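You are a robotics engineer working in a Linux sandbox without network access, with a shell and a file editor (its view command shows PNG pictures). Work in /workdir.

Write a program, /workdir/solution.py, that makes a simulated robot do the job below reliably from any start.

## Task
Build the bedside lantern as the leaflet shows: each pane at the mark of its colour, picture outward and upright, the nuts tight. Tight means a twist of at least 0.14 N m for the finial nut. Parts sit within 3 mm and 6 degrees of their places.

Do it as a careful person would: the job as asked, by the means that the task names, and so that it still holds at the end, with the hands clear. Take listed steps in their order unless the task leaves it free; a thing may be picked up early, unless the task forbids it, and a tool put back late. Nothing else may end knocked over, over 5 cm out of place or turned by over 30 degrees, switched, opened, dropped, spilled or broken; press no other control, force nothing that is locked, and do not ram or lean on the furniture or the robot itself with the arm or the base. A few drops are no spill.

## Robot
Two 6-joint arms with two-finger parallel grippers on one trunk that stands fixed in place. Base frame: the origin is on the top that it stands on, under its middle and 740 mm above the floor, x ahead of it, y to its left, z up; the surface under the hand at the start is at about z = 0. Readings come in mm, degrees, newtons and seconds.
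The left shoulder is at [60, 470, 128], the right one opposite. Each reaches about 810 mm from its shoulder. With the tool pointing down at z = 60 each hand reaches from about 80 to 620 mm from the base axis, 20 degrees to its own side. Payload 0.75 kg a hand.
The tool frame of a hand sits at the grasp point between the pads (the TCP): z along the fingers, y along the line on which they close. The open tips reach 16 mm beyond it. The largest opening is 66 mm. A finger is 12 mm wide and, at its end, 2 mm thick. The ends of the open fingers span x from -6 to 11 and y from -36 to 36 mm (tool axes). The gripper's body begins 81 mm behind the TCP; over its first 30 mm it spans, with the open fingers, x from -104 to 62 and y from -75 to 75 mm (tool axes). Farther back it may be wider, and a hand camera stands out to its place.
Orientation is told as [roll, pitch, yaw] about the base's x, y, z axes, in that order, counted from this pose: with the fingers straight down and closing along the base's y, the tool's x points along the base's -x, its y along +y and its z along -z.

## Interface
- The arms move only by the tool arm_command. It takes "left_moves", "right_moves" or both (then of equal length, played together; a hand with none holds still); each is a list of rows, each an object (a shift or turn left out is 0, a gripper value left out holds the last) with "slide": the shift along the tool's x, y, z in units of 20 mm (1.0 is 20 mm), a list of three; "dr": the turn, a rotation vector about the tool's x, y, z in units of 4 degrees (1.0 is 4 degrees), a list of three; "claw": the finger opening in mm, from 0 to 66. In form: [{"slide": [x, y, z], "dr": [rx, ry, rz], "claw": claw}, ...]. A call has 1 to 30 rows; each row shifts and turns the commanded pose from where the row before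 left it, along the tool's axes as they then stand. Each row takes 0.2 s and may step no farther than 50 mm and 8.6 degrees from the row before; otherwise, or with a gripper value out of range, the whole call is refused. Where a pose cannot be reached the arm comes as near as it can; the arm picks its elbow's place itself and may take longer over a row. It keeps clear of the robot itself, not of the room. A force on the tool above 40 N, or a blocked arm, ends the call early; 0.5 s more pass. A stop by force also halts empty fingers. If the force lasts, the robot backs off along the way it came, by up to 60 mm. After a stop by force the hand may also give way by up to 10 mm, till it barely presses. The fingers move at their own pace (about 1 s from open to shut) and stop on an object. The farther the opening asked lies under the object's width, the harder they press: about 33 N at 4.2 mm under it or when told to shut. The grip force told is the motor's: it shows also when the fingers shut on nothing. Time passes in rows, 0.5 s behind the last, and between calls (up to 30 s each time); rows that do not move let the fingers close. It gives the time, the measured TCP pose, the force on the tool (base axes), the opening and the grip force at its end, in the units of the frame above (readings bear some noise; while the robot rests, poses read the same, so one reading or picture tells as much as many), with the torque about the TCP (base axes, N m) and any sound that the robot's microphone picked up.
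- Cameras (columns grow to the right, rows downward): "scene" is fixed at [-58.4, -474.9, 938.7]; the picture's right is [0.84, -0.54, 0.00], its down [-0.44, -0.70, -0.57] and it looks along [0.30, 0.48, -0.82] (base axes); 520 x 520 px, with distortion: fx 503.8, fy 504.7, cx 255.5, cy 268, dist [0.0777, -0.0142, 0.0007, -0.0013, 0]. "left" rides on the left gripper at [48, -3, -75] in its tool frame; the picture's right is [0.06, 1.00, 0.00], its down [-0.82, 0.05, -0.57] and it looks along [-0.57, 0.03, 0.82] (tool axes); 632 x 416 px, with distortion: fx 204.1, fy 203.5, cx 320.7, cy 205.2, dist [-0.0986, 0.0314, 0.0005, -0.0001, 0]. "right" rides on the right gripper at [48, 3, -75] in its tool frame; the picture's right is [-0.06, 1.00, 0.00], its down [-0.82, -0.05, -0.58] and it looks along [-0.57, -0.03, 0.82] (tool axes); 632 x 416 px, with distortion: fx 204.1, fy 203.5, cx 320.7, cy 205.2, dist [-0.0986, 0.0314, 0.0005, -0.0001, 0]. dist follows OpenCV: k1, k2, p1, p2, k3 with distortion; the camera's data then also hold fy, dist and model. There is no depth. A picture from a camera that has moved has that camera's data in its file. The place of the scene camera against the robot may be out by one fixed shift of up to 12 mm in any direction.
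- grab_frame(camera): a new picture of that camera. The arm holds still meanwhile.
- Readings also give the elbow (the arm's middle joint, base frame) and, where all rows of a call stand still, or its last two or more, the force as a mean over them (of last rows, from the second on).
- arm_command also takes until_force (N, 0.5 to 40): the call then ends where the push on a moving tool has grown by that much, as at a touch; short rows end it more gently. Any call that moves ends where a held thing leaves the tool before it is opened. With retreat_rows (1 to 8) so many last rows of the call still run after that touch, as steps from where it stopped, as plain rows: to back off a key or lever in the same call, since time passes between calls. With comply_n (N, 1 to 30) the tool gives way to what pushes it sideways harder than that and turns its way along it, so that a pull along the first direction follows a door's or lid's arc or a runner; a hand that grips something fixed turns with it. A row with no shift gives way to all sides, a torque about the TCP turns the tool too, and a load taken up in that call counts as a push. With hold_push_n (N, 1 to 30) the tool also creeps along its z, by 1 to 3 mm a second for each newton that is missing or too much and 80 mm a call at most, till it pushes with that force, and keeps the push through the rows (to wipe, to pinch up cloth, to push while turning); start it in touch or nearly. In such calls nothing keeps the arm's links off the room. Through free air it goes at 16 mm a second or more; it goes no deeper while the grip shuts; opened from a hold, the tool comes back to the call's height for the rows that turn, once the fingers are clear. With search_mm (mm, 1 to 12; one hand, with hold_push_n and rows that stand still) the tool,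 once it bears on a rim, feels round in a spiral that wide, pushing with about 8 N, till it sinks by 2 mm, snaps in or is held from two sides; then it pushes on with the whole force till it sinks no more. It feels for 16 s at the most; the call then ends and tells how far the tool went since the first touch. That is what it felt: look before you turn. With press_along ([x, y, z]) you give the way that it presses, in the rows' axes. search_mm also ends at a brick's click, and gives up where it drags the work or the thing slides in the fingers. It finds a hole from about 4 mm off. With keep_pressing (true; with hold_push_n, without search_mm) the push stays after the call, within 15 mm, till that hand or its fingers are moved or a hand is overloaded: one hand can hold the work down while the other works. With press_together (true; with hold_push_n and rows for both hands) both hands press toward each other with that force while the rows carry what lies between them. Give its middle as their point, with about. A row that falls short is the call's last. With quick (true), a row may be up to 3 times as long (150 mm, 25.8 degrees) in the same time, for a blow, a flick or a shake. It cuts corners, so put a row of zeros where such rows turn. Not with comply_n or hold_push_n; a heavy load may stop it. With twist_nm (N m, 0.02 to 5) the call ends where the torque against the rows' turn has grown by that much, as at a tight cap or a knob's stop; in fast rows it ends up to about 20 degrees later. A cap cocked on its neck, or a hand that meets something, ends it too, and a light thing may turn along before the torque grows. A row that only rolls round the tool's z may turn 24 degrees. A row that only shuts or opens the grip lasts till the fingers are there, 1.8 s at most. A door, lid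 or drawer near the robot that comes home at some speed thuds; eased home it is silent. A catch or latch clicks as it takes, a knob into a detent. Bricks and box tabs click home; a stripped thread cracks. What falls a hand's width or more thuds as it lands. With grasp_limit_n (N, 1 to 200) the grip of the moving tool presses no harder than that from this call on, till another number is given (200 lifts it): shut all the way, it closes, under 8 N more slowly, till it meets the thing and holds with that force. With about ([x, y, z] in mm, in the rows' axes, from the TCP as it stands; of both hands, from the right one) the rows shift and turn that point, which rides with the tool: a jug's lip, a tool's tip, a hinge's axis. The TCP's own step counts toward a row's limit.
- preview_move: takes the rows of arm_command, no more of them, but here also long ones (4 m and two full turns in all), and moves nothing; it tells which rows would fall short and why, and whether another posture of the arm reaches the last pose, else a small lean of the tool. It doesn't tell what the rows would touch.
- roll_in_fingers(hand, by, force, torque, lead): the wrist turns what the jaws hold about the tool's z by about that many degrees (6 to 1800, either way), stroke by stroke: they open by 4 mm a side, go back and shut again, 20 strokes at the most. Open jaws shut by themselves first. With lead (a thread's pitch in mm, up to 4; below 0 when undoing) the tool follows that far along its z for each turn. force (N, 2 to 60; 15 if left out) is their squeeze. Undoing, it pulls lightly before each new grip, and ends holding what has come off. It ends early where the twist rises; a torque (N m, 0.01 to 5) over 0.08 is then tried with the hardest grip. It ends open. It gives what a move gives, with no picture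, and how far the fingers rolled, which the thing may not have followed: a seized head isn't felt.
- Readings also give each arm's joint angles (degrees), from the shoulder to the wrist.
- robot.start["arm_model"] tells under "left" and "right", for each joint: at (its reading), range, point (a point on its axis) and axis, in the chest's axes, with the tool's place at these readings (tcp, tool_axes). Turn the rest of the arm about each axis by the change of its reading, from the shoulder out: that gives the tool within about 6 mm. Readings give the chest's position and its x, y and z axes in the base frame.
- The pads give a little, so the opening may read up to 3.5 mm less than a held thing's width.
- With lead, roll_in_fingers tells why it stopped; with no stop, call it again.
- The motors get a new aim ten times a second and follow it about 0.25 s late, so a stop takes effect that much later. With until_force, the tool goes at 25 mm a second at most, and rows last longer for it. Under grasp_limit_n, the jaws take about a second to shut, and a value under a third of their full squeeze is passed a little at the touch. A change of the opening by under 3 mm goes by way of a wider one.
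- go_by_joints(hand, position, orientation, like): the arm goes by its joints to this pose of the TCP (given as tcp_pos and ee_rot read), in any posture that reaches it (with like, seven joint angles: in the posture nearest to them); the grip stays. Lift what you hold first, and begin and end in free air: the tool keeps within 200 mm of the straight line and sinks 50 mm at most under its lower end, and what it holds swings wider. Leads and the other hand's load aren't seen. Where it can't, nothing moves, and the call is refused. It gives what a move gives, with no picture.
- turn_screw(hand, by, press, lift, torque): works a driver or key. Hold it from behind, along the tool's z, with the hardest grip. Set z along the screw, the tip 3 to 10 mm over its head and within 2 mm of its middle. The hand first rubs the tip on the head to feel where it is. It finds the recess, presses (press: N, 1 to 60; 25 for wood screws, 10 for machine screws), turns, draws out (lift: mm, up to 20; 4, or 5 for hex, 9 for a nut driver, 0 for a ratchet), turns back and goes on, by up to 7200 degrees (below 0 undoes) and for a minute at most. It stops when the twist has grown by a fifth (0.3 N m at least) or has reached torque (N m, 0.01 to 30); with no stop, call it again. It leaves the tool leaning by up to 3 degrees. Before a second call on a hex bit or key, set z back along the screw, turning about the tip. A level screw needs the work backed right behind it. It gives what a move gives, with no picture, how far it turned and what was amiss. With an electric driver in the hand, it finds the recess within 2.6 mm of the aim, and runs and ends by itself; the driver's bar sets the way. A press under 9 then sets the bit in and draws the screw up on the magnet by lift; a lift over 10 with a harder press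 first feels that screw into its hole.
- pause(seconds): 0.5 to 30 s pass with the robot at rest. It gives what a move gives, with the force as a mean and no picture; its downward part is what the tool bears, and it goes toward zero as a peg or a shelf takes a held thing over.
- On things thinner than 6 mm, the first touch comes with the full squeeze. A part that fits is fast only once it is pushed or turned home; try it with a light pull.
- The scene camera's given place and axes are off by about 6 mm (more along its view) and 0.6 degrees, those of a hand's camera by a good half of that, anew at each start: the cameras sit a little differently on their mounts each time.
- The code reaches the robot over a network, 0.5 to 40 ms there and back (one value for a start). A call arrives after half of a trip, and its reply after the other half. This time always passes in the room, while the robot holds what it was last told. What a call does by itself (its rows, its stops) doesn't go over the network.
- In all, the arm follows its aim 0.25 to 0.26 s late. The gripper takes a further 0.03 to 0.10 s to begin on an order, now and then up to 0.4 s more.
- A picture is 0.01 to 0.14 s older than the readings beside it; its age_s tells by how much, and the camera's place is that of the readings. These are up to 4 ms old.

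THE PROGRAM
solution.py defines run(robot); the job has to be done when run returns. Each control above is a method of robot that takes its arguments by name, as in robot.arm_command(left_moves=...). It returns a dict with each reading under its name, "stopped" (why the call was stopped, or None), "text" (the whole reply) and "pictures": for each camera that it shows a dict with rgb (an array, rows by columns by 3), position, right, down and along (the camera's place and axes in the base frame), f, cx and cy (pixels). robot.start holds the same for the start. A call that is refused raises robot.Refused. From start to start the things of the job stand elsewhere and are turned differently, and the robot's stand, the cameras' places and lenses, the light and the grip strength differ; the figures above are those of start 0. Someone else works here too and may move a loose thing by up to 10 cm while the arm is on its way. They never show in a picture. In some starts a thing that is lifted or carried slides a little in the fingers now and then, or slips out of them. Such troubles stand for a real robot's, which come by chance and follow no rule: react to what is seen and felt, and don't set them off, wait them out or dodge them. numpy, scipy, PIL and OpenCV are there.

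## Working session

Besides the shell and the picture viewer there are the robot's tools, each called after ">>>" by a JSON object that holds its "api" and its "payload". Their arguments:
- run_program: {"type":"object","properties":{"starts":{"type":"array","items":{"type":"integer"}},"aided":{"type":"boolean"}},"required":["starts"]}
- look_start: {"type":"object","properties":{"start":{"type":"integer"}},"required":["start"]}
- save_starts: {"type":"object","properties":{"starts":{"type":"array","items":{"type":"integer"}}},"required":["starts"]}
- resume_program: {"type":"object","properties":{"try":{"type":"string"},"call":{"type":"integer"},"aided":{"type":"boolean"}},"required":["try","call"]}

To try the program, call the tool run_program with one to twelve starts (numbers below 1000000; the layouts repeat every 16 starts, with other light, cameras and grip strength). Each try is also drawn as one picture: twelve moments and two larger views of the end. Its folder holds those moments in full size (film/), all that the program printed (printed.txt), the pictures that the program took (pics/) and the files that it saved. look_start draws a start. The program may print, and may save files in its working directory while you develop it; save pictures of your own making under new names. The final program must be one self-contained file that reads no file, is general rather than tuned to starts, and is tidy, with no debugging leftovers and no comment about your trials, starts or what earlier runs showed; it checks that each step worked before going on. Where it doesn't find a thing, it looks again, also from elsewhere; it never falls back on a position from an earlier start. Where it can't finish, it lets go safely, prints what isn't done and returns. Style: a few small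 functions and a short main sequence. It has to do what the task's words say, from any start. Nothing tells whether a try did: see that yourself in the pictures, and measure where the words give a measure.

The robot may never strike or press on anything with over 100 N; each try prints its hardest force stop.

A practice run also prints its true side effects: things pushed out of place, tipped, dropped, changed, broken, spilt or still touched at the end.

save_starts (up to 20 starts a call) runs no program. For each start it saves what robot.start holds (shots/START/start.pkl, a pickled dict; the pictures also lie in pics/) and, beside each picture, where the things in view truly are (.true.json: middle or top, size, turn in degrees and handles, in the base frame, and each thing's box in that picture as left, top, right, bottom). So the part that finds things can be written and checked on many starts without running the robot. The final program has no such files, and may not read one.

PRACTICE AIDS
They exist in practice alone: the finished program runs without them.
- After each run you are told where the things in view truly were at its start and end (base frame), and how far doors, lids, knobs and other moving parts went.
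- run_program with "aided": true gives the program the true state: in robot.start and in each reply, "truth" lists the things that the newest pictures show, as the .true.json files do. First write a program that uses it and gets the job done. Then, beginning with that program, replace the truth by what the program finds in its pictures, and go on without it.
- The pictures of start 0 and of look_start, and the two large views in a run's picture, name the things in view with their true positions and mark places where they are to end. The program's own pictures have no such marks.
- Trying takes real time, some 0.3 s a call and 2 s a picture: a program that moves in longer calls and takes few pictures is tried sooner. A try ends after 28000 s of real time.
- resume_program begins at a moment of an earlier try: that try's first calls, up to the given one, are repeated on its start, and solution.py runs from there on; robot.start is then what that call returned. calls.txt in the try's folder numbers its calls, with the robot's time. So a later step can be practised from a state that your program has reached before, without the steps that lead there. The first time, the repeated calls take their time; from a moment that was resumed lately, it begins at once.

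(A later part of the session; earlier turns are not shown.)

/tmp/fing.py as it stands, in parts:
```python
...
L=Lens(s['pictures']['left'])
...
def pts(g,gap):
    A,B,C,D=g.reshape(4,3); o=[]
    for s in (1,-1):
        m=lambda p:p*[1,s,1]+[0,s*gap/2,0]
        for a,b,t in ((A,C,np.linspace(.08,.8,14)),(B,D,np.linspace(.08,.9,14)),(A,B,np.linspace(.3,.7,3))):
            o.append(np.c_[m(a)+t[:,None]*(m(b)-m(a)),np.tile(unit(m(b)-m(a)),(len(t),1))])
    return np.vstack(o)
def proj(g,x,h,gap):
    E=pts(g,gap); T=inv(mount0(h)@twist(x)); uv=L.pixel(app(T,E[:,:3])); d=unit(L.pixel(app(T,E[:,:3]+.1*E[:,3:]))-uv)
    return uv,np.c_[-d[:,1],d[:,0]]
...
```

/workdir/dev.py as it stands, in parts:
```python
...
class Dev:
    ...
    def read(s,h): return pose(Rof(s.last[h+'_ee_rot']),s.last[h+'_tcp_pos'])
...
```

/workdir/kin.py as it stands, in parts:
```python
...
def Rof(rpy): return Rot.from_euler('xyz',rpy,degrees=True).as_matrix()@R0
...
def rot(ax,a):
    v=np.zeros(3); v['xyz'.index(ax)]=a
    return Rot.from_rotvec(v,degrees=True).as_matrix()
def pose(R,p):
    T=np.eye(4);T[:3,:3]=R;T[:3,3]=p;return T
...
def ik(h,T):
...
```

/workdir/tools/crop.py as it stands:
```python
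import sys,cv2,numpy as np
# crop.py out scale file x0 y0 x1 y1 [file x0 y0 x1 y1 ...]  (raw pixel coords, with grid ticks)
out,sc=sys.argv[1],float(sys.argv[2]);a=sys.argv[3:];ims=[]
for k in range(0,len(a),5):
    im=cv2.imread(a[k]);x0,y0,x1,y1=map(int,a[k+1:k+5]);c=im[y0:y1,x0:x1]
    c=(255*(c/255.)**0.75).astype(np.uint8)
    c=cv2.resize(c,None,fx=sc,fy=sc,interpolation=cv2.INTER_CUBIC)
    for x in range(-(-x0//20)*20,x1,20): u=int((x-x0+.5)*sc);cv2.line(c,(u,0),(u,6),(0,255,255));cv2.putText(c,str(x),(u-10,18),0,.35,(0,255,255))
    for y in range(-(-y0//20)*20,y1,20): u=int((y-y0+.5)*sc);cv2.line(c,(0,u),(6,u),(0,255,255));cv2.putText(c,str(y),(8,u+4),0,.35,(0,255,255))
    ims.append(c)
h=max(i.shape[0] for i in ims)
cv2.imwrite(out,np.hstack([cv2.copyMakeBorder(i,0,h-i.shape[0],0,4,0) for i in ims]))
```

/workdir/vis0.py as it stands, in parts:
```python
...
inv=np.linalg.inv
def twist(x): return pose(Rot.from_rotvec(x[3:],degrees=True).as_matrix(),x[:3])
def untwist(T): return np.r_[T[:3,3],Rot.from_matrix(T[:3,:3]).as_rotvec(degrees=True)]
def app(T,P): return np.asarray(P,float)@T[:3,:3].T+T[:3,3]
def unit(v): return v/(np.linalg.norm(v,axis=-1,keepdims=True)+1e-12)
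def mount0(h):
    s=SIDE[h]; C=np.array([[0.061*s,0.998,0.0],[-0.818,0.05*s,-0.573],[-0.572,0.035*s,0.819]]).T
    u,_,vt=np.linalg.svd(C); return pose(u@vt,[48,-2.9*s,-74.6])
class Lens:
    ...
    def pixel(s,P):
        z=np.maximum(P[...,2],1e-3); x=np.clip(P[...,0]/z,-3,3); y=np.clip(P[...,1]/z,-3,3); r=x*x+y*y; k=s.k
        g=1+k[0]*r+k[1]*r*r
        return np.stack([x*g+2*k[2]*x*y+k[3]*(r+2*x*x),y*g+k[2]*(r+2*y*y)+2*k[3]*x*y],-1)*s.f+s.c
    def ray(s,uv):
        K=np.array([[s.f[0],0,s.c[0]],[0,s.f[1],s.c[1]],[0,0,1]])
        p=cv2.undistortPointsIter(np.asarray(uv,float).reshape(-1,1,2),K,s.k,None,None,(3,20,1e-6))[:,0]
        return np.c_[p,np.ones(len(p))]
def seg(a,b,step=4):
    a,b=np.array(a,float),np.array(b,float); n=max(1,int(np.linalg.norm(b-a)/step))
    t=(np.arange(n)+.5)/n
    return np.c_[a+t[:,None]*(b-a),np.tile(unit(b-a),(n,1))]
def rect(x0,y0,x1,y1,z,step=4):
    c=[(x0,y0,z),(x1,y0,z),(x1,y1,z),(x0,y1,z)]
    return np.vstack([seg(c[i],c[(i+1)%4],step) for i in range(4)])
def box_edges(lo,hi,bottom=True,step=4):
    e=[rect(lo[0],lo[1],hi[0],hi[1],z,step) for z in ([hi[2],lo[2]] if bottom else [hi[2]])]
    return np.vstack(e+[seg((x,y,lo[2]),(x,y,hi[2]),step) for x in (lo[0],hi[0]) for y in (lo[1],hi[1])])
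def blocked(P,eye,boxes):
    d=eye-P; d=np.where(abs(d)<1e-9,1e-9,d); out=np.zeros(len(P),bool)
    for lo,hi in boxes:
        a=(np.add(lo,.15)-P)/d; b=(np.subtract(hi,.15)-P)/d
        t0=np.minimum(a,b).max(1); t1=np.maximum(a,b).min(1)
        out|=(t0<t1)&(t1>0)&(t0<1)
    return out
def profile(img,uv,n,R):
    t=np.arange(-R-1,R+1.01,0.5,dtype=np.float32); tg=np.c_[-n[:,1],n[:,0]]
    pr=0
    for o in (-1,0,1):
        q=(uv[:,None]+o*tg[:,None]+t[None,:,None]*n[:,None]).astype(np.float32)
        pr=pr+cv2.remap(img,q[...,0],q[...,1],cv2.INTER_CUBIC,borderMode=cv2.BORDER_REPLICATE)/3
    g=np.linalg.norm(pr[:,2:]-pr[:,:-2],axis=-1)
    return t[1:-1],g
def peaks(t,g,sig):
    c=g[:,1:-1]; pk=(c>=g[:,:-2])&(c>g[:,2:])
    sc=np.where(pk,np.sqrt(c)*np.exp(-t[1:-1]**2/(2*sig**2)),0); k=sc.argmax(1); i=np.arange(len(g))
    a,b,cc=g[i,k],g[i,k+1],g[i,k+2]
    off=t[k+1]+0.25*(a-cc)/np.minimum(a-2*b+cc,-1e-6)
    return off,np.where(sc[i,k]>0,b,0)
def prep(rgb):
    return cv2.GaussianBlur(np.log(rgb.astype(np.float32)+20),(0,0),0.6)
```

View /tmp/a.png

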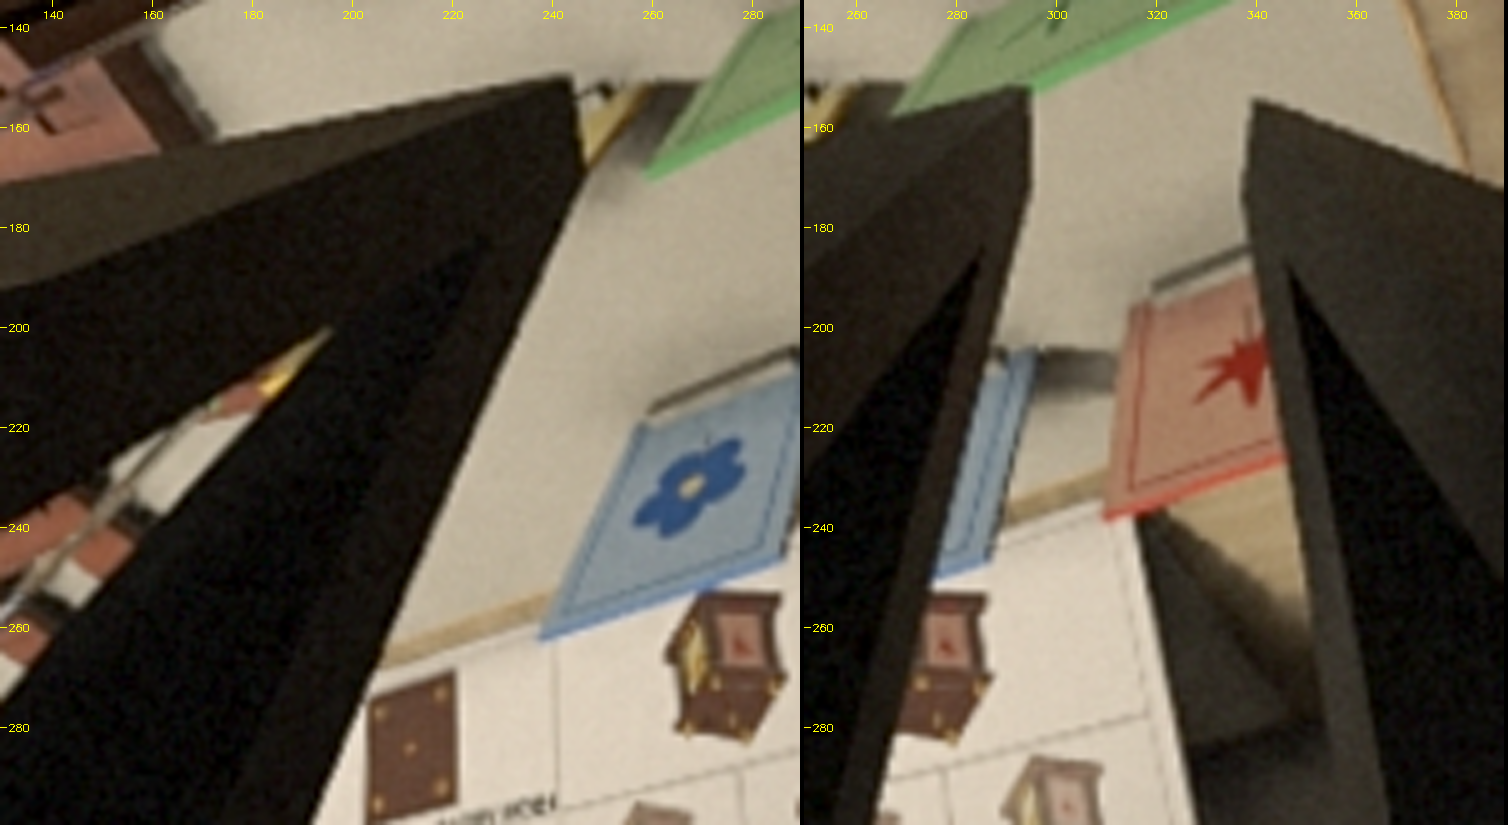

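```bash
cd /workdir; cat > /tmp/fing2.py <<'E'
exec(open('/tmp/fing.py').read().split('# init from tips')[0])
import itertools
# manual init from start 0 left
obs=[(66.1,1,0,(243.5,149.5)),(66.1,1,1,(246.5,168)),(20,1,0,(295,152)),(20,1,1,(295,171)),(20,-1,0,(338.5,154)),(20,-1,1,(336.5,173)),(66.1,1,2,(130,171)),(66.1,1,3,(192,299)),(20,1,3,(263,299)),(20,-1,3,(366,299)),(20,-1,2,(389,172))]
def r0(x):
    g=x[3:].reshape(4,3); T=inv(mount0('left')@twist(np.r_[x[:3],0,0,0])); o=[]
    for gap,s,k,uv in obs:
        p=lambda j:L.pixel(app(T,g[j]*[1,-s,1]+[0,-s*gap/2,0]))
        if k<2: o+=list(p(k)-uv)
        else: d=unit(p(k)-p(k-2)); e=np.array(uv)-p(k-2); o.append(d[0]*e[1]-d[1]*e[0])
    return np.r_[o,(x[3:]-g0)*.02,(x[5]-16)*5,(x[8]-16)*5,(x[3]+x[6])*5]
g0=np.array([6,0,16, -6,0,16, 14,26,-18, -12,2,-30.])
x=least_squares(r0,np.r_[0,0,0,g0]);print(x.x.round(1),x.fun.std());g=x.x[3:]
def signed(im,uv,n,R):
    t=np.arange(-R-1,R+1.01,0.5,dtype=np.float32); q=(uv[:,None]+t[None,:,None]*n[:,None]).astype(np.float32)
    pr=cv2.remap(im,q[...,0],q[...,1],cv2.INTER_CUBIC,borderMode=cv2.BORDER_REPLICATE).mean(-1)
    return t[1:-1],abs(pr[:,2:]-pr[:,:-2])
X=[]
for i,h,ims in data:
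    im,gap=ims[0]; v=cv2.GaussianBlur(im.mean(-1),(0,0),2.); gx,gy=cv2.Sobel(v,-1,1,0),cv2.Sobel(v,-1,0,1)
    E=pts(g,gap); grid=np.array(list(itertools.product(np.arange(-9,9.1,.75),np.arange(-9,9.1,.75),np.arange(-15,15.1,1.5))))
    P=app(inv(mount0(h)),E[:,:3]); uv=L.pixel(P[None]-grid[:,None]).round().astype(int); n=proj(g,np.zeros(6),h,gap)[1]
    u=np.clip(uv[...,0],0,631);w=np.clip(uv[...,1],0,415)
    sg=np.r_[np.ones(14),-np.ones(14),-np.ones(3)];sg=np.r_[-sg,sg]
    sc=(gx[w,u]*n[:,0]+gy[w,u]*n[:,1])*sg
    if i==0 and h=='left': print(sc[abs(sc).sum(1).argmax()].round(1))
    sc=np.sqrt(abs(sc)).sum(1); X.append(np.r_[grid[sc.argmax()],0,0,0])
X=np.array(X)
for R in (5,3,2,2):
    M=[]
    for k,(i,h,ims) in enumerate(data):
        for im,gap in ims:
            uv,n=proj(g,X[k],h,gap); off,st=peaks(*profile(np.exp(im)/60,uv,n,R),R)
            M.append((k,h,gap,uv+n*off[:,None],n,(st>.1)*1.))
    def res(x):
        gg=x[:12];XX=x[12:].reshape(-1,6)
        return np.concatenate([((proj(gg,XX[k],h,gap)[0]-t)*n).sum(1)*w/.4 for k,h,gap,t,n,w in M]+[(XX/[3.5,3.5,3.5,.35,.35,.35]).ravel(),[(gg[8]+18)*5,(gg[11]+30)*5]])
    Sp=lil_matrix((len(M)*62+192+2,12+192));Sp[:,:12]=1
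    for j,m in enumerate(M): Sp[j*62:j*62+62,12+m[0]*6:18+m[0]*6]=1
    for j in range(192): Sp[len(M)*62+j,12+j]=1
    from scipy.optimize._numdiff import approx_derivative
    x=np.r_[g,X.ravel()]
    for it in range(4):
        r=res(x);J=approx_derivative(res,x,sparsity=Sp,abs_step=1e-3,method='2-point').toarray();w=1/(1+r**2/2);w[len(M)*62:]=1
        x-=np.linalg.solve(J.T@(J*w[:,None]),J.T@(w*r))
    g=x[:12];X=x[12:].reshape(-1,6);print(g.round(2).reshape(4,3).tolist(),np.median(abs(r[:len(M)*62]))*.4)
print(X.round(1)[:12]);print(X.std(0),X.mean(0))
print((r[:len(M)*62].reshape(-1,62)*.4).clip(-1,1).mean(0).round(2))
print([round(float((abs(r[j*62:j*62+62])<2).mean()),2) for j in range(len(M))])
pickle.dump({(d[0],d[1]):x for d,x in zip(data,X)},open('/tmp/mounts.pkl','wb'))
E
python3 /tmp/fing2.py
```

```text
[  1.1   6.4  11.4   4.5  -0.5  16.   -4.5  -0.5  16.    9.4  24.5 -19.9
 -35.4   9.7 -44.2] 1.0135609493181224
[ 0.3  0.4  0.5  0.6  0.8  1.   1.1  1.2  1.1  1.1  0.9  1.1  1.1  1.4
  0.8  0.7  0.9  0.4  1.1  1.5  1.7  1.7  1.6  1.3  0.9  1.2  1.2  1.2
  0.9  1.1  1.1  1.5  1.7  1.9  1.6  1.7  1.3  1.7  1.6  1.3  1.1  0.9
  0.2 -0.6 -0.2  2.5  2.6  2.5  2.6  2.5  2.8  2.9  2.9  2.8  2.3  2.3
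  2.4  2.9  2.5  1.6  2.2  2.1]
[[8.83, 0.22, 18.48], [-1.15, -0.12, 17.4], [16.1, 15.24, -17.99], [-15.95, 3.52, -30.11]] 0.08795063955385096
[[8.77, 0.25, 17.34], [-1.13, -0.13, 16.24], [15.23, 17.28, -18.0], [-18.34, 4.67, -29.98]] 0.08319757162068299
[[8.78, 0.24, 17.55], [-1.15, -0.12, 16.49], [15.22, 17.55, -18.0], [-18.51, 4.74, -30.0]] 0.07884441680454608
[[8.79, 0.25, 17.53], [-1.15, -0.12, 16.5], [15.24, 17.49, -18.0], [-18.51, 4.74, -30.0]] 0.07809041590962737
[[ 1.6  3.6  5.7 -0.   0.3  0.2]
 [ 1.  -0.6  3.1  0.2  0.  -0.4]
 [ 0.8  3.9 -4.1 -0.   0.2  0.1]
 [-2.2 -0.9  3.1 -0.  -0.1  0.1]
 [-3.4 -0.6  5.1  0.   0.3 -0. ]
 [ 1.5 -3.2 -2.8  0.2 -0.1 -0.1]
 [ 1.7 -2.   5.7  0.1  0.3  0.3]
 [ 0.4  0.9 -3.  -0.4 -0.3  0.1]
 [-4.   3.3  5.6  0.1  0.5  0.2]
 [-2.2 -2.4 -1.9  0.   0.   0.1]
 [ 2.2 -1.5  1.2  0.2  0.7 -0.2]
 [ 1.1  4.2 -8.1  0.   0.2  0.3]]
[2.30210692 2.19071217 5.10665496 0.19310513 0.23251345 0.19053978] [-0.08412005 -0.00632896 -0.00153457 -0.01029481  0.09439959  0.05476492]
[-0.11 -0.04  0.04  0.08  0.07  0.02  0.01 -0.   -0.01  0.    0.03  0.02
  0.01 -0.03 -0.02 -0.02 -0.04 -0.   -0.03 -0.03 -0.01  0.02  0.02  0.01
  0.02  0.01  0.01 -0.01 -0.   -0.01 -0.02  0.08 -0.04 -0.04 -0.03 -0.03
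 -0.02 -0.02  0.   -0.02 -0.   -0.03 -0.04 -0.03  0.02 -0.01  0.   -0.
 -0.01 -0.04 -0.04 -0.02 -0.01  0.01 -0.   -0.    0.03  0.01  0.08  0.03
  0.04  0.01]
[0.97, 0.97, 1.0, 1.0, 1.0, 1.0, 1.0, 1.0, 1.0, 1.0, 0.98, 1.0, 0.98, 1.0, 1.0, 1.0, 0.98, 1.0, 0.95, 1.0, 1.0, 1.0, 0.97, 0.98, 1.0, 0.98, 1.0, 1.0, 1.0, 1.0, 0.98, 1.0, 0.98, 0.98, 0.98, 0.98, 1.0, 1.0, 0.98, 0.95, 0.98, 0.98, 1.0, 0.98, 1.0, 1.0, 0.97, 1.0, 1.0, 0.98, 1.0, 1.0, 0.98, 0.97, 1.0, 1.0, 0.94, 0.98, 1.0, 1.0, 0.98, 1.0, 1.0, 1.0, 0.97, 1.0, 1.0, 1.0]
```

```bash
cd /workdir
cat > vis1.py <<'E'
from vis0 import *
FINGER=np.array([[8.8,.25,16.5],[-1.15,-.12,15.5],[15.2,17.5,-19],[-18.5,4.74,-31]])
class Shape:
    def __init__(s,edges,boxes=(),lathes=()):
        s.edges=np.vstack(edges) if len(edges) else np.zeros((0,6)); s.boxes=list(boxes); s.lathes=list(lathes)
    def samples(s,eye):
        out=[s.edges]
        for cx,cy,prof in s.lathes:
            e=eye-[cx,cy,0]; az=np.arctan2(e[1],e[0]); d=np.hypot(e[0],e[1])
            for (r0,z0),(r1,z1) in zip(prof,prof[1:]):
                c=(r0+(r1-r0)/(z1-z0)*(e[2]-z0))/d
                if abs(c)<1:
                    for a in (az+np.arccos(c),az-np.arccos(c)):
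                        u=np.array([np.cos(a),np.sin(a)]); out.append(seg([*(r0*u+[cx,cy]),z0],[*(r1*u+[cx,cy]),z1],3))
        return np.vstack(out)
def ring(cx,cy,z,r,n):
    a=(np.arange(n)+.5)*2*np.pi/n
    return np.c_[cx+r*np.cos(a),cy+r*np.sin(a),np.full(n,z),-np.sin(a),np.cos(a),np.zeros(n)]
class Body:
    def __init__(s,shape,local,slack=None,parent=None):
        s.shape,s.local,s.slack,s.parent=shape,local.copy(),slack,parent
    @property
    def world(s): return s.local if s.parent is None else s.parent.world@s.local
    def chain(s): return [s]+(s.parent.chain() if s.parent else [])
class View(Body):
    def __init__(s,pic,local,slack=None,parent=None,gap=66,mount=None):
        super().__init__(None,local,slack,parent); s.rgb=pic['rgb']; s.img=prep(s.rgb); s.lens=Lens(pic)
        H,W=s.rgb.shape[:2]; m=np.zeros((H,W),np.uint8); m[4:-4,4:-4]=1
        if mount is not None:
            for sd in (1,-1):
                A,B,C,D=s.lens.pixel(app(inv(mount),FINGER*[1,sd,1]+[0,sd*gap/2,0])); e=W if sd>0 else 0
                K=C+[0,-14]
                poly=np.int32([B,A,C,K,[e,K[1]-8],[e,H],[D[0]+sd*25,H],D]); cv2.fillPoly(m,[poly],0); cv2.polylines(m,[poly],True,0,7)
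        s.free=m>0
    def pixel(s,P): return s.lens.pixel(app(inv(s.world),P))
def visible(v,b,bodies):
    W=b.world; eye=v.world[:3,3]; E=b.shape.samples(app(inv(W),eye)); P=app(W,E[:,:3]); Pc=app(inv(v.world),P)
    uv=v.lens.pixel(Pc).round().astype(int); H,Wd=v.free.shape
    ok=(Pc[:,2]>15)&(uv[:,0]>=0)&(uv[:,0]<Wd)&(uv[:,1]>=0)&(uv[:,1]<H); ok[ok]=v.free[uv[ok,1],uv[ok,0]]
    for o in bodies:
        if ok.any() and o.shape.boxes:
            I=inv(o.world); ok[ok]=~blocked(app(I,P[ok]),app(I,eye),o.shape.boxes)
    return E[ok]
def image_of(v,b,E):
    T=inv(v.world)@b.world; uv=v.lens.pixel(app(T,E[:,:3])); d=v.lens.pixel(app(T,E[:,:3]+.1*E[:,3:]))-uv
    return uv,unit(d)[:,::-1]*[-1,1],np.linalg.norm(d,axis=1)*10
def fit(views,bodies,reaches=(6,3,2),only=None):
    free=list({id(n):n for b in [*views,*bodies] for n in b.chain() if n.slack is not None}.values())
    col={id(n):slice(6*i,6*i+6) for i,n in enumerate(free)}; start=[n.local.copy() for n in free]
    prior=np.concatenate([1/np.maximum(np.array(n.slack,float),1e-3)**2 for n in free])
    for R in reaches:
        M=[]
        for v in views:
            for b in (only or bodies):
                E=visible(v,b,bodies)
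                if not len(E): continue
                uv,n,scale=image_of(v,b,E); off,st=peaks(*profile(v.img,uv,n,R),R)
                M.append((v,b,E,uv+n*off[:,None],n,np.clip(st/.15-.3,0,1)*np.clip(scale*4/2.,0,1)))
        for it in range(5):
            H=np.diag(prior); g=prior*np.concatenate([untwist(inv(a)@n.local) for a,n in zip(start,free)]); out=[]
            for v,b,E,tg,n,w in M:
                P=app(b.world,E[:,:3]); C=v.world; Pc=app(inv(C),P); uv=v.lens.pixel(Pc); r=((uv-tg)*n).sum(1)
                G=np.stack([((v.lens.pixel(Pc+.01*e)-uv)*n).sum(1)*100 for e in np.eye(3)],1)@C[:3,:3].T
                J=np.zeros((len(r),len(prior)))
                for sign,chain in ((1,b.chain()),(-1,v.chain())):
                    for k in chain:
                        if k.slack is not None:
                            W=k.world; J[:,col[id(k)]]+=sign*np.c_[G@W[:3,:3],np.cross(P-W[:3,3],G)@W[:3,:3]*np.pi/180]
                c=max(.4,R*.6*.7**it); ww=w/(1+(r/c)**2)**2/.6**2
                H+=J.T@(J*ww[:,None]); g+=J.T@(ww*r); out.append((v,b,E,r,w))
            x=-np.linalg.solve(H,g)
            for n in free: n.local=n.local@twist(x[col[id(n)]])
    return out,H,col
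def shift_search(v,bodies,R=30):
    """turn the camera so that the model's edges lie best on the picture's"""
    S=[image_of(v,b,visible(v,b,bodies)) for b in bodies]; uv=np.vstack([s[0] for s in S]); n=np.vstack([s[1] for s in S])
    k=np.random.default_rng(0).permutation(len(uv))[:350]; uv,n=uv[k],n[k]
    sm=cv2.GaussianBlur(v.img,(0,0),1.5); gx,gy=cv2.Sobel(sm,-1,1,0)/8,cv2.Sobel(sm,-1,0,1)/8
    m=np.linalg.norm(gx,axis=-1)**2+np.linalg.norm(gy,axis=-1)**2; a=(gx*gx-gy*gy).sum(-1); b=(2*gx*gy).sum(-1); a/=m+.002; b/=m+.002
    a*=v.free;b*=v.free
    rays=v.lens.ray(uv); g=np.arange(-R,R+.1,.5); best=(-1e9,None); c2,s2=n[:,0]**2-n[:,1]**2,2*n[:,0]*n[:,1]
    for rz in np.arange(-R,R+.1,1.5):
        rv=np.array([[x,y,rz] for x in g for y in g]); Rm=Rot.from_rotvec(rv,degrees=True).as_matrix()
        q=v.lens.pixel(rays@Rm).round().astype(int); u=np.clip(q[...,0],0,631); w=np.clip(q[...,1],0,415)
        sc=(a[w,u]*c2+b[w,u]*s2).sum(1); j=sc.argmax()
        if sc[j]>best[0]: best=(sc[j],rv[j])
    v.local=v.local@twist(np.r_[0,0,0,best[1]]); return best[0]/len(uv)
def draw(v,bodies,sc=2,res=None):
    im=cv2.resize((255*(v.rgb/255.)**.7).astype(np.uint8)[...,::-1],None,fx=sc,fy=sc,interpolation=cv2.INTER_CUBIC)
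    for b in bodies:
        E=visible(v,b,bodies)
        if len(E):
            for u in image_of(v,b,E)[0]: cv2.circle(im,tuple(np.int32(((u+.5)*sc-.5)*16)),12,(0,255,0),-1,cv2.LINE_AA,4)
    return im
Q=[(1,1),(-1,1),(-1,-1),(1,-1)]
def turned(E,k):
    R=rot('z',90*k); return np.c_[E[:,:3]@R.T,E[:,3:]@R.T]
def four(E): return np.vstack([turned(E,k) for k in range(4)])
BASE=Shape([box_edges((-80,-80,0),(80,80,24),False),four(rect(65,-25,75,25,24,3))],[((-80,-80,0),(80,80,24))]+[((55*a-1.5,55*b-1.5,24),(55*a+1.5,55*b+1.5,154)) for a,b in Q],[(55*a,55*b,[(2.5,30),(2.5,153)]) for a,b in Q])
POST=Shape([four(np.vstack([seg((11,-11,z),(11,-2.5,z),2.5) for z in(0,120)]+[seg((11,2.5,z),(11,11,z),2.5) for z in(0,120)]+[seg((11,11,0),(11,11,120),5)])),ring(0,0,120,3.3,10)],[((-11,-11,0),(11,11,120))])
PANE=Shape([box_edges((-1.5,-48,0),(1.5,48,115),False)],[((-1.5,-48,0),(1.5,48,115))])
FRAME=Shape([box_edges((-75,-75,0),(75,75,8),False),rect(-30,-30,30,30,8),four(ring(55,55,8,3.2,8))],[((-75,-75,0),(75,-30,8)),((-75,30,0),(75,75,8)),((-75,-31,0),(-30,31,8)),((30,-31,0),(75,31,8))])
BOARD=Shape([rect(-168,-388,168,388,9,8)])
E
cat > /tmp/cal1.py <<'E'
import sys;sys.path.insert(0,'/workdir')
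from vis1 import *
import pickle,json,time
mounts=pickle.load(open('/tmp/mounts.pkl','rb'))
def world(i):
    T={}
    for c in ['scene','left','right']:
        for x in json.load(open(f'shots/{i}/pics/000_{c}.true.json'))['things']: T[(x['name'],tuple(x['centre']))]=x
    B=[]
    for x in T.values():
        n=x['name'];c=np.array(x['centre']);R=rot('z',x['yaw']+90);foot=[c[0],c[1],x['foot_top_z'][0]]
        if n=='lantern base': B.append(Body(BASE,pose(R,foot),[.4,.4,.01,.01,.01,.3]))
        if n=='corner post': B.append(Body(POST,pose(R,foot)))
        if n=='top frame': B.append(Body(FRAME,pose(R,foot)));B.append(Body(BOARD,pose(R,c*[1,1,0]+[-65,205,0])))
        if n=='lantern pane': B.append(Body(PANE,pose(rot('y',-x['tilt']),foot+np.array([2*(x['tilt']>0),0,0])),[1,.1,.01,.01,1,.1]))
    return B
if __name__=='__main__':
  out={}
  for i in map(int,sys.argv[1:]):
    S=pickle.load(open(f'runs/006_start{i}/shots.pkl','rb')); ims=[]
    for s in S:
        if s['tag']!='cal': continue
        B=world(i);h=s['cam']; Tr=pose(Rof(s['last'][h+'_ee_rot']),s['last'][h+'_tcp_pos']); m=pose(np.eye(3),[0,0,-1])@mount0(h)@twist(mounts[i,h])
        v=View(s['pic'],Tr@m,[10,10,10,3,3,3],mount=m); sc=shift_search(v,B,6); o,H,col=fit([v],B,(8,5,3,2,2))
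        Tt=v.world@inv(m); r=np.concatenate([x[3] for x in o]); w=np.concatenate([x[4] for x in o]); q=ik(h,Tr)[0]
        cov=inv(H)[col[id(v)],col[id(v)]]
        out.setdefault((i,h),[]).append(dict(Tr=Tr,Tt=Tt,cov=cov,m=m,good=((abs(r)<.7)*(w>.3)).mean(),n=len(r),s=s['last']))
        if i==0: print(h,q.round(0),round(sc,2),len(r),((abs(r)<.7)*(w>.3)).mean().round(2),(Tt[:3,3]-Tr[:3,3]).round(1),(ik(h,Tt)[0]-q).round(1))
        ims.append(draw(v,B,1.25))
    cv2.imwrite(f'/tmp/c{i}.png',np.vstack([np.hstack([ims[2],ims[5]]),np.hstack([ims[30],ims[33]])]))
    pickle.dump({k:v for k,v in out.items() if k[0]==i},open(f'/tmp/cal{i}.pkl','wb'))
E
export OMP_NUM_THREADS=1; time python3 /tmp/cal1.py 0
```

```text
left [ 27.   7.  77.   5.  89. -78.] 0.61 1333 0.75 [ 1.1 -1.5  0.2] [-0.8 -0.1  0.3  1.8 -0.7 -1. ]
left [ 94. -46. 122. -30.  96.  50.] 0.57 1345 0.75 [-4.6 -1.5 -2.9] [ 1.3 -0.3  0.6  0.5 -0.4  0.7]
left [ 31. -13.  90.   4.  97. -44.] 0.57 1550 0.75 [-1.1 -2.7  0.8] [-0.4 -0.6  0.6  1.5 -1.1 -0.6]
left [ 47. -15.  99.   4.  85. -22.] 0.54 1444 0.73 [-1.4 -2.6  0.1] [-0.3 -0.5  0.7  1.3 -1.2 -0.5]
left [ 51.   2.  93.  17.  76. -21.] 0.68 984 0.72 [-0.6 -2.   1.7] [-0.2 -0.5  0.6  1.2 -1.  -0.5]
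left [  33.    2.   78.    6.   90. -103.] 0.63 1441 0.8 [ 0.4 -1.5  0. ] [-0.7 -0.2  0.4  1.8 -0.7 -1. ]
left [ 44. -16. 107.  14.  91. -27.] 0.55 1480 0.67 [-1.7 -2.9 -0.4] [-0.3 -0.7  0.9  1.4 -1.4 -0.5]
left [  46.   26.   55.    9.   95. -101.] 0.66 1039 0.79 [ 1.1 -1.8 -0.1] [-0.7  0.2 -0.   1.9 -0.4 -0.8]
left [ 57.  -1.  97.  12.  93. -27.] 0.47 941 0.64 [-2.1 -2.2 -0.5] [-0.4 -0.5  0.8  1.5 -1.2 -0.5]
left [ 22. -13. 103.  17.  71. -70.] 0.65 1227 0.77 [ 2.  -0.5  2.1] [-1.1 -0.   0.1  2.1 -0.4 -1.5]
left [ 79.   1.  80. -18.  92.  53.] 0.57 1486 0.79 [-2.4 -0.6 -2.5] [ 0.  -0.8  1.4  0.7 -1.7 -0.2]
left [ 32.  -6.  99.  24.  77. -59.] 0.54 1111 0.75 [ 1.5 -0.3  1.8] [-1.  -0.3  0.6  2.  -0.7 -1.2]
left [ 55. -36. 127.  12.  55. -25.] 0.57 1202 0.76 [-1.3 -0.7  1.1] [-0.6 -0.7  0.8  1.7 -1.1 -1. ]
left [ 99. -56. 135. -32.  83.  54.] 0.51 1461 0.74 [-4.5 -0.7 -4.1] [ 1.7 -0.5  0.9  0.1 -0.3  1.1]
left [ 68.  15.  65.  -7. 106. -14.] 0.62 1191 0.7 [-1.3 -2.4 -0.8] [-0.3 -0.2  0.4  1.4 -0.9 -0.5]
left [ 83.  14.  75.  -8. 104.  58.] 0.63 1454 0.71 [-2.1 -1.3 -3.1] [-0.1 -0.4  1.   0.9 -1.5 -0.3]
left [ 89.   5.  83. -26.  90.  58.] 0.59 1473 0.66 [ 0.9  1.3 -2.1] [-0.9 -1.2  1.5  1.6 -2.  -0.7]
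left [ 28.  15.  71.   6. 105. -71.] 0.58 1656 0.74 [ 0.6 -1.6 -0.7] [-0.7 -0.2  0.5  1.7 -0.9 -0.8]
left [ 55. -12.  96.  -2.  89. -30.] 0.55 1557 0.74 [-2.2 -2.1 -0.6] [-0.3 -0.6  0.8  1.4 -1.2 -0.5]
left [  14.   21.   71.   33.  107. -103.] 0.61 1265 0.79 [ 1.8 -1.2  0.9] [-0.6  0.   0.4  1.8 -0.6 -0.8]
left [ 58.   5.  74.  -0.  84. -58.] 0.71 986 0.77 [-0.7 -2.   1.1] [-0.5 -0.2  0.2  1.6 -0.7 -0.8]
left [ 52.   5.  82.   6.  76. -70.] 0.7 943 0.76 [-0.6 -1.8  0.8] [-0.5 -0.3  0.4  1.7 -0.8 -0.9]
left [ 30. -10. 104.   2.  79. -51.] 0.61 1325 0.75 [-0.2 -1.6  0.1] [-0.7 -0.4  0.6  1.7 -1.  -1.1]
left [ 36.  23.  55.  27. 114. -85.] 0.63 1027 0.84 [ 0.6 -1.7  0.9] [-0.6 -0.1  0.6  1.9 -0.7 -0.6]
left [ 59.  27.  43.   6. 102. -98.] 0.61 1095 0.65 [-0.8 -2.3  0.2] [-0.4 -0.1  0.4  1.5 -0.7 -0.6]
left [  19.    6.   74.    5.   90. -100.] 0.57 1547 0.8 [ 1.5 -0.9  0.1] [-0.8  0.   0.1  1.8 -0.5 -1. ]
right [ 34.  17.  67.  19.  94. -84.] 0.5 1587 0.61 [ 0.2 -1.6  0.4] [ 0.2  0.8 -1.5 -0.8  1.8  2.7]
right [ 39.  -2.  79.   5.  97. -86.] 0.44 1661 0.64 [ 0.6 -1.8  1.1] [ 0.2  0.6 -1.1 -0.9  1.4  2.5]
right [ 68.  30.  42.  -3. 102. -15.] 0.64 1793 0.73 [-0.6 -3.1  3. ] [ 0.3  0.3 -1.2 -1.   1.7  2.9]
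right [ 60.   1.  96.   6.  59. -38.] 0.52 1615 0.64 [ 0.7 -0.1  1.5] [ 0.1  0.6 -1.3 -0.7  1.7  2.4]
right [71. 10. 82.  6. 78. 51.] 0.55 947 0.7 [ 5.1 -1.   3.7] [-0.6  0.7 -1.9 -0.2  2.1  1.8]
right [ 56. -34. 106.  -1.  94. -11.] 0.51 1891 0.58 [4.8 2.8 8.2] [ 0.4  2.5 -3.4 -1.1  2.6  2.6]
right [ 34.   8.  78.   4. 104. -92.] 0.49 1335 0.64 [ 0.9 -0.6  2.9] [ 0.4  1.  -1.7 -1.1  2.   2.6]
right [ 17.  15.  69.  17. 108. -86.] 0.4 1921 0.53 [ 0.2 -1.4 -1.4] [ 0.2  0.9 -0.9 -0.7  1.3  2.6]
right [ 27.   9.  89.  34.  70. -90.] 0.46 1636 0.57 [ 0.  -0.4 -2. ] [ 0.   1.  -1.2 -0.6  1.7  2.4]
right [66. -7. 96. -7. 67. -2.] 0.61 1372 0.68 [ 2.1 -0.4  2.7] [-0.   0.6 -1.3 -0.5  1.5  2.2]
right [ 21.  -8.  98.  27.  85. -68.] 0.44 1842 0.55 [ 0.  -1.6  0.8] [ 0.2  0.8 -1.3 -0.9  1.8  2.6]
right [ 29.   1.  75.   9.  96. -58.] 0.46 1700 0.59 [ 1.3 -0.6  1.8] [ 0.4  1.1 -2.  -1.1  1.9  2.6]
right [ 53. -12.  91.  20.  89. -33.] 0.52 1620 0.63 [ 6.8 -0.9  5.9] [-0.9  2.2 -3.7 -0.2  3.7  2. ]
right [ 27. -35. 136.  38.  53. -78.] 0.54 1824 0.53 [-1.9  4.5  1.3] [ 1.8  0.9 -1.4 -1.9  0.7  4.3]
right [ 63. -26. 125.  19.  46. -12.] 0.52 1798 0.63 [1.2 0.5 2.2] [-0.3  0.7 -1.4 -0.1  1.8  2. ]
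right [  14.    1.   78.   26.  107. -103.] 0.51 1445 0.63 [ 1.4 -1.6  1.2] [ 0.4  1.4 -2.1 -1.   2.2  2.9]
right [ 19. -27. 123.  21.  72. -93.] 0.47 1959 0.55 [ 1.2 -2.   0.6] [-0.1  1.1 -1.3 -0.8  1.7  2.1]
right [ 74. -28. 109.  -5.  88. -12.] 0.53 1965 0.63 [4.4 0.1 3. ] [-0.5  0.8 -1.2 -0.6  1.1  1.8]
right [ 56. -43. 118.  -3.  78. -23.] 0.5 1939 0.55 [ 2.7 -1.5  1.7] [-0.4  0.6 -0.8 -0.5  0.9  1.9]
right [ 65.  24.  58.   8. 102.  10.] 0.59 1401 0.68 [ 1.9 -0.5  1.6] [ 0.1  0.9 -1.8 -0.8  1.7  2.7]
right [ 71. -21. 108. -11.  68.  13.] 0.56 1425 0.72 [2.3 0.6 4.8] [ 0.1  0.9 -1.8 -0.7  1.9  2.4]
right [   9.    8.   76.   36.  117. -106.] 0.47 1001 0.75 [ 1.5 -3.4 -0. ] [ 0.   1.2 -1.7 -0.8  2.   2.7]
right [ 37. -44. 131.  33.  70. -48.] 0.52 1822 0.58 [-0.4 -2.   2.1] [-0.2  0.6 -1.1 -0.7  1.8  2.6]
right [ 82.  15.  54.  -9. 114.  35.] 0.53 1334 0.71 [ 5.1 -0.5  5.5] [-0.5  1.3 -3.  -0.6  2.3  1.7]
right [ 82. -24. 123. -18.  51.  30.] 0.49 1583 0.66 [2.3 1.8 3.5] [ 0.1  0.7 -1.3 -0.8  1.3  2.6]
right [ 50.  -9.  95.   9.  97. -52.] 0.53 1402 0.68 [ 0.2 -0.6  2.5] [ 0.6  0.6 -1.2 -1.1  1.4  3.1]
real	0m13.215s
user	0m11.677s
sys	0m1.559s
```

View /tmp/c0.png

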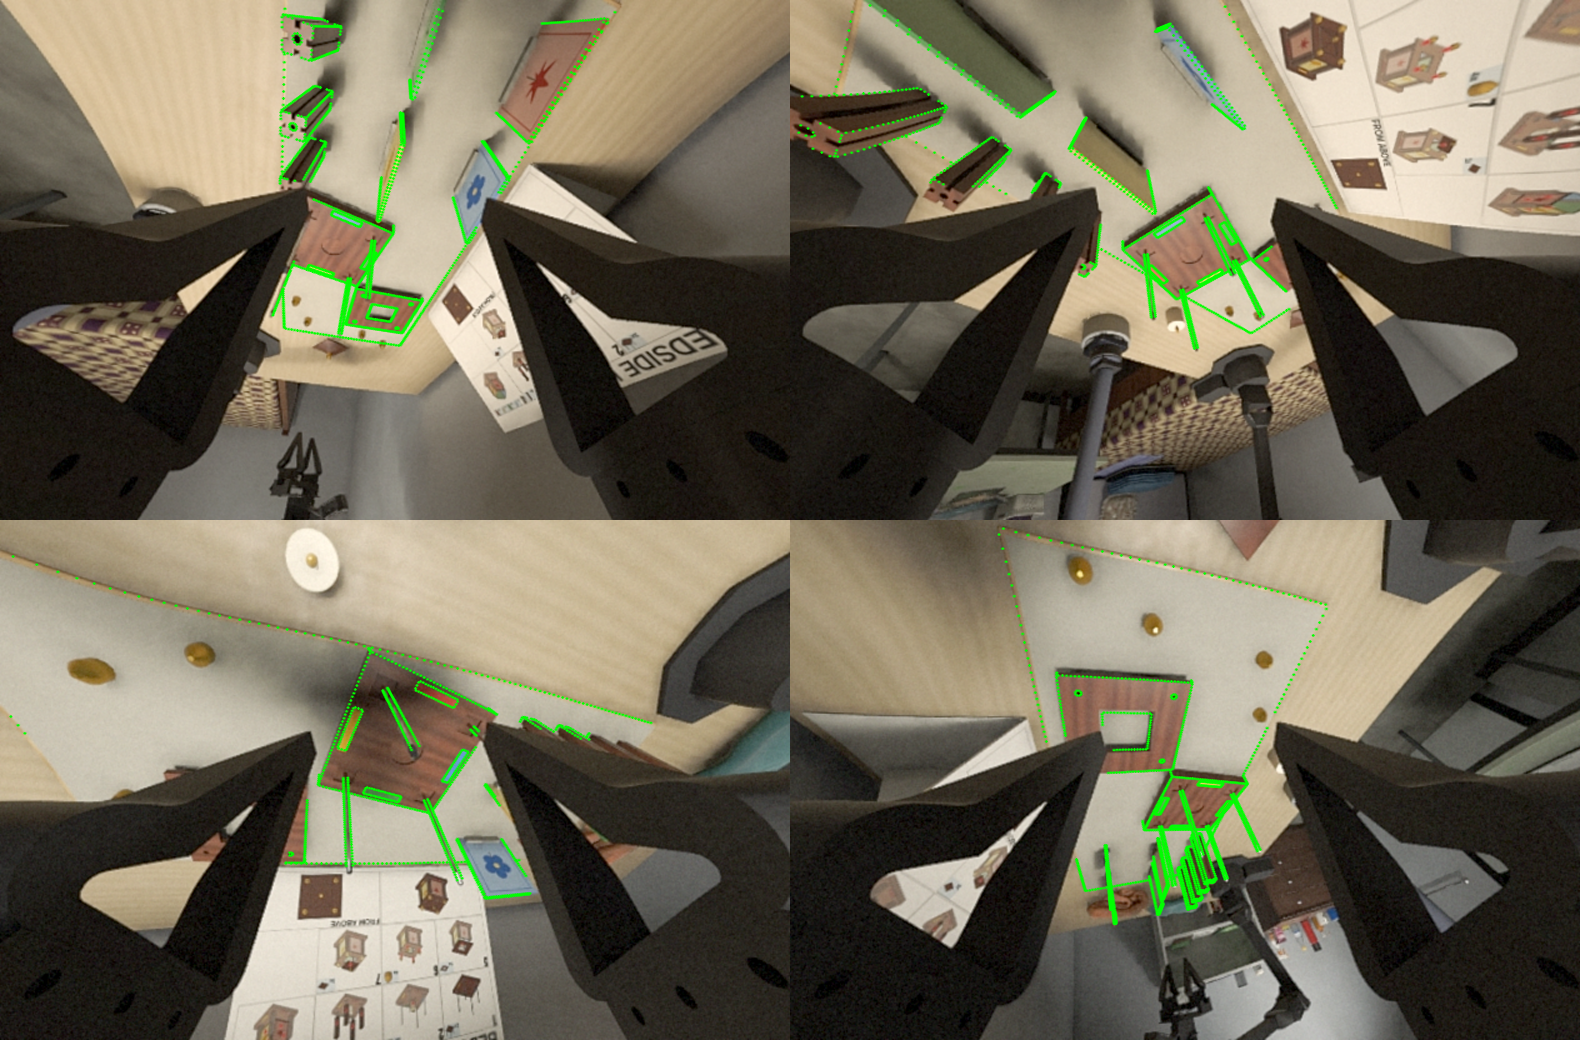

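```bash
cd /workdir; cat > /tmp/geo.py <<'E'
import sys;sys.path.insert(0,'/workdir');sys.path.insert(0,'/tmp')
from cal1 import *
import vis1,cal1
def shapes(p):
    H=p['H'];B=p['B'];r=p['r'];st=4.07
    base=Shape([box_edges((-B,-B,0),(B,B,H),False,st),four(rect(p['m0'],-p['mw'],p['m1'],p['mw'],H,3.07)),four(rect(r-p['sk'],r-p['sk'],r+p['sk'],r+p['sk'],H,3.07)),ring(0,0,H,p['cr'],24),four(ring(r,r,154+p['rt'],p['rr'],6))],[((-B,-B,0),(B,B,H))]+[((55*a-1.5,55*b-1.5,H),(55*a+1.5,55*b+1.5,153.5)) for a,b in Q],[(r*a,r*b,[(p['rr'],30),(p['rr'],152.5)]) for a,b in Q])
    w=p['pw'];g=p['g'];d=p['gd'];L=p['pl']
    post=Shape([four(np.vstack([seg((w,-w,z),(w,-g,z),2.57) for z in(L,)]+[seg((w,g,z),(w,w,z),2.57) for z in(L,)]+[seg((w,w,0),(w,w,L),5.07),seg((w,g,0),(w,g,L),5.07),seg((w,-g,0),(w,-g,L),5.07),seg((d,-g,L),(d,g,L),2.07)])),ring(0,0,L,p['bore'],10)],[((-w,-w,0),(w,w,L))])
    pane=Shape([box_edges((-p['t'],-p['nw'],0),(p['t'],p['nw'],p['nh']),False,st)],[((-p['t'],-p['nw'],0),(p['t'],p['nw'],p['nh']))])
    F=p['F'];o=p['o'];z=p['fz']
    frame=Shape([box_edges((-F,-F,0),(F,F,z),False,st),rect(-o,-o,o,o,z,st),four(ring(p['fr'],p['fr'],z,p['fh'],8))],[((-F,-F,0),(F,-o,z)),((-F,o,0),(F,F,z)),((-F,-o-1,0),(-o,o+1,z)),((o,-o-1,0),(F,o+1,z))])
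    board=Shape([rect(p['bx0'],p['by0'],p['bx1'],p['by1'],p['bz'],8.07)])
    return {id(BASE):base,id(POST):post,id(PANE):pane,id(FRAME):frame,id(BOARD):board}
p=dict(H=24,B=80,r=55,m0=65,m1=75,mw=25,sk=12,cr=20.5,rt=0,rr=2.5,pw=11,g=2.3,gd=6.5,pl=120,bore=3.3,t=1.5,nw=48,nh=115,F=75,o=32,fz=8,fr=55,fh=3.2,bx0=-168,bx1=168,by0=-388,by1=388,bz=9)
keys=list(p)
V=[]
for i in (0,3,9,12):
    S=[s for s in pickle.load(open(f'runs/006_start{i}/shots.pkl','rb')) if s['tag']=='cal']; C=pickle.load(open(f'/tmp/cal{i}.pkl','rb')); C=C[i,'left']+C[i,'right']
    for s,c in list(zip(S,C))[::2]:
        B=world(i)
        for b in B:b.kind=id(b.shape)
        V.append((View(s['pic'],c['Tt']@c['m'],[10,10,10,3,3,3],mount=c['m']),B))
for it in range(5):
    sh=shapes(p); dsh=[shapes({**p,k:p[k]+1e-4}) for k in keys]; A=np.eye(len(keys))*.01; g=np.zeros(len(keys)); gd=[]
    for v,B in V:
        for b in B:b.shape=sh[b.kind]
        o,H,col=fit([v],B,(2.5,2))
        Js=[];Jv=[];rs=[];ws=[]
        for _,b,E,r,w in o:
            eye=app(inv(b.world),v.world[:3,3]); A0=b.shape.samples(eye); idx=np.array([np.abs(A0-e).sum(1).argmin() for e in E]) if False else __import__('scipy.spatial').spatial.cKDTree(A0).query(E)[1]
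            uv,n,scale=image_of(v,b,E); J=np.zeros((len(E),len(keys)))
            for j,d in enumerate(dsh):
                A1=d[b.kind].samples(eye)
                if A1.shape==A0.shape and abs(A1-A0).max()>0: J[:,j]=((v.pixel(app(b.world,A1[idx,:3]))-uv)*n).sum(1)*1e4
            Pw=app(b.world,E[:,:3]); Jv.append(np.stack([((v.lens.pixel(app(inv(v.world@twist(e*1e-3)),Pw))-uv)*n).sum(1)*1e3 for e in np.eye(6)],1))
            Js.append(J);rs.append(r);ws.append(w/(1+(r/.6)**2)**2*np.clip(scale-.6,0.02,1))
        J=np.vstack(Js);K=np.vstack(Jv);r=np.concatenate(rs);w=np.concatenate(ws)
        J=J-K@np.linalg.solve(K.T@(K*w[:,None]),K.T@(J*w[:,None])); A+=J.T@(J*w[:,None]); g+=J.T@(w*r); gd.append((abs(r)<.7).mean())
    d=-np.linalg.solve(A,g)
    for k,x in zip(keys,d):p[k]+=float(x)*1.3
    print(np.mean(gd).round(3),{k:round(x,2) for k,x in p.items()})
E
export OMP_NUM_THREADS=1; python3 /tmp/cal1.py 3 5 6 & python3 /tmp/cal1.py 9 12; wait; time python3 /tmp/geo.py | tail -2
```

```text
0.76 {'H': 24.64, 'B': 79.95, 'r': 54.89, 'm0': 64.67, 'm1': 74.74, 'mw': 25.49, 'sk': 11.72, 'cr': 20.36, 'rt': 1.99, 'rr': 2.14, 'pw': 10.92, 'g': 1.98, 'gd': 6.71, 'pl': 122.01, 'bore': 2.58, 't': 1.5, 'nw': 48.04, 'nh': 116.86, 'F': 75.1, 'o': 33.74, 'fz': 9.69, 'fr': 55.13, 'fh': 2.73, 'bx0': -168.9, 'bx1': 168.6, 'by0': -389.07, 'by1': 389.08, 'bz': 8.92}
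0.762 {'H': 24.84, 'B': 79.96, 'r': 54.88, 'm0': 64.69, 'm1': 74.76, 'mw': 25.5, 'sk': 11.71, 'cr': 20.36, 'rt': 2.38, 'rr': 2.11, 'pw': 10.92, 'g': 1.98, 'gd': 6.71, 'pl': 122.38, 'bore': 2.58, 't': 1.5, 'nw': 48.04, 'nh': 117.23, 'F': 75.07, 'o': 33.9, 'fz': 9.94, 'fr': 55.13, 'fh': 2.71, 'bx0': -168.97, 'bx1': 168.62, 'by0': -389.22, 'by1': 389.35, 'bz': 9.08}
real	0m33.323s
user	0m33.132s
sys	0m0.176s
```

```bash
cd /workdir; sed -i "s/^p=dict(.*/p=dict(H=22.5,B=80,r=55,m0=64.7,m1=74.8,mw=25.5,sk=11.7,cr=20.4,rt=0,rr=2.1,pw=11,g=2.,gd=6.7,pl=120,bore=2.6,t=1.5,nw=48,nh=115,F=75,o=34.5,fz=8,fr=55,fh=2.7,bx0=-169,bx1=169,by0=-389.3,by1=389.3,bz=7)/; s/^keys=list(p)/keys=[k for k in p if k not in('pl','nh','fz')]/" /tmp/geo.py; export OMP_NUM_THREADS=1; python3 /tmp/geo.py | tail -2; python3 tools/crop.py /tmp/a.png 6 runs/004_start0/pics/064_left.png 285 55 365 135 runs/004_start0/pics/064_left.png 0 65 130 135 runs/005_start1/pics/010_right.png 150 100 200 150
```

```text
0.76 {'H': 22.06, 'B': 80.11, 'r': 54.97, 'm0': 64.8, 'm1': 74.89, 'mw': 25.55, 'sk': 11.74, 'cr': 20.47, 'rt': 0.05, 'rr': 2.07, 'pw': 10.92, 'g': 1.98, 'gd': 6.72, 'pl': 120, 'bore': 2.57, 't': 1.5, 'nw': 48.01, 'nh': 115, 'F': 74.95, 'o': 33.97, 'fz': 8, 'fr': 55.07, 'fh': 2.74, 'bx0': -169.04, 'bx1': 168.93, 'by0': -389.2, 'by1': 389.62, 'bz': 6.58}
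0.76 {'H': 21.99, 'B': 80.12, 'r': 54.98, 'm0': 64.81, 'm1': 74.91, 'mw': 25.56, 'sk': 11.75, 'cr': 20.48, 'rt': 0.04, 'rr': 2.07, 'pw': 10.92, 'g': 1.98, 'gd': 6.72, 'pl': 120, 'bore': 2.57, 't': 1.5, 'nw': 48.01, 'nh': 115, 'F': 74.95, 'o': 33.97, 'fz': 8, 'fr': 55.07, 'fh': 2.74, 'bx0': -169.04, 'bx1': 168.93, 'by0': -389.18, 'by1': 389.62, 'bz': 6.56}
```

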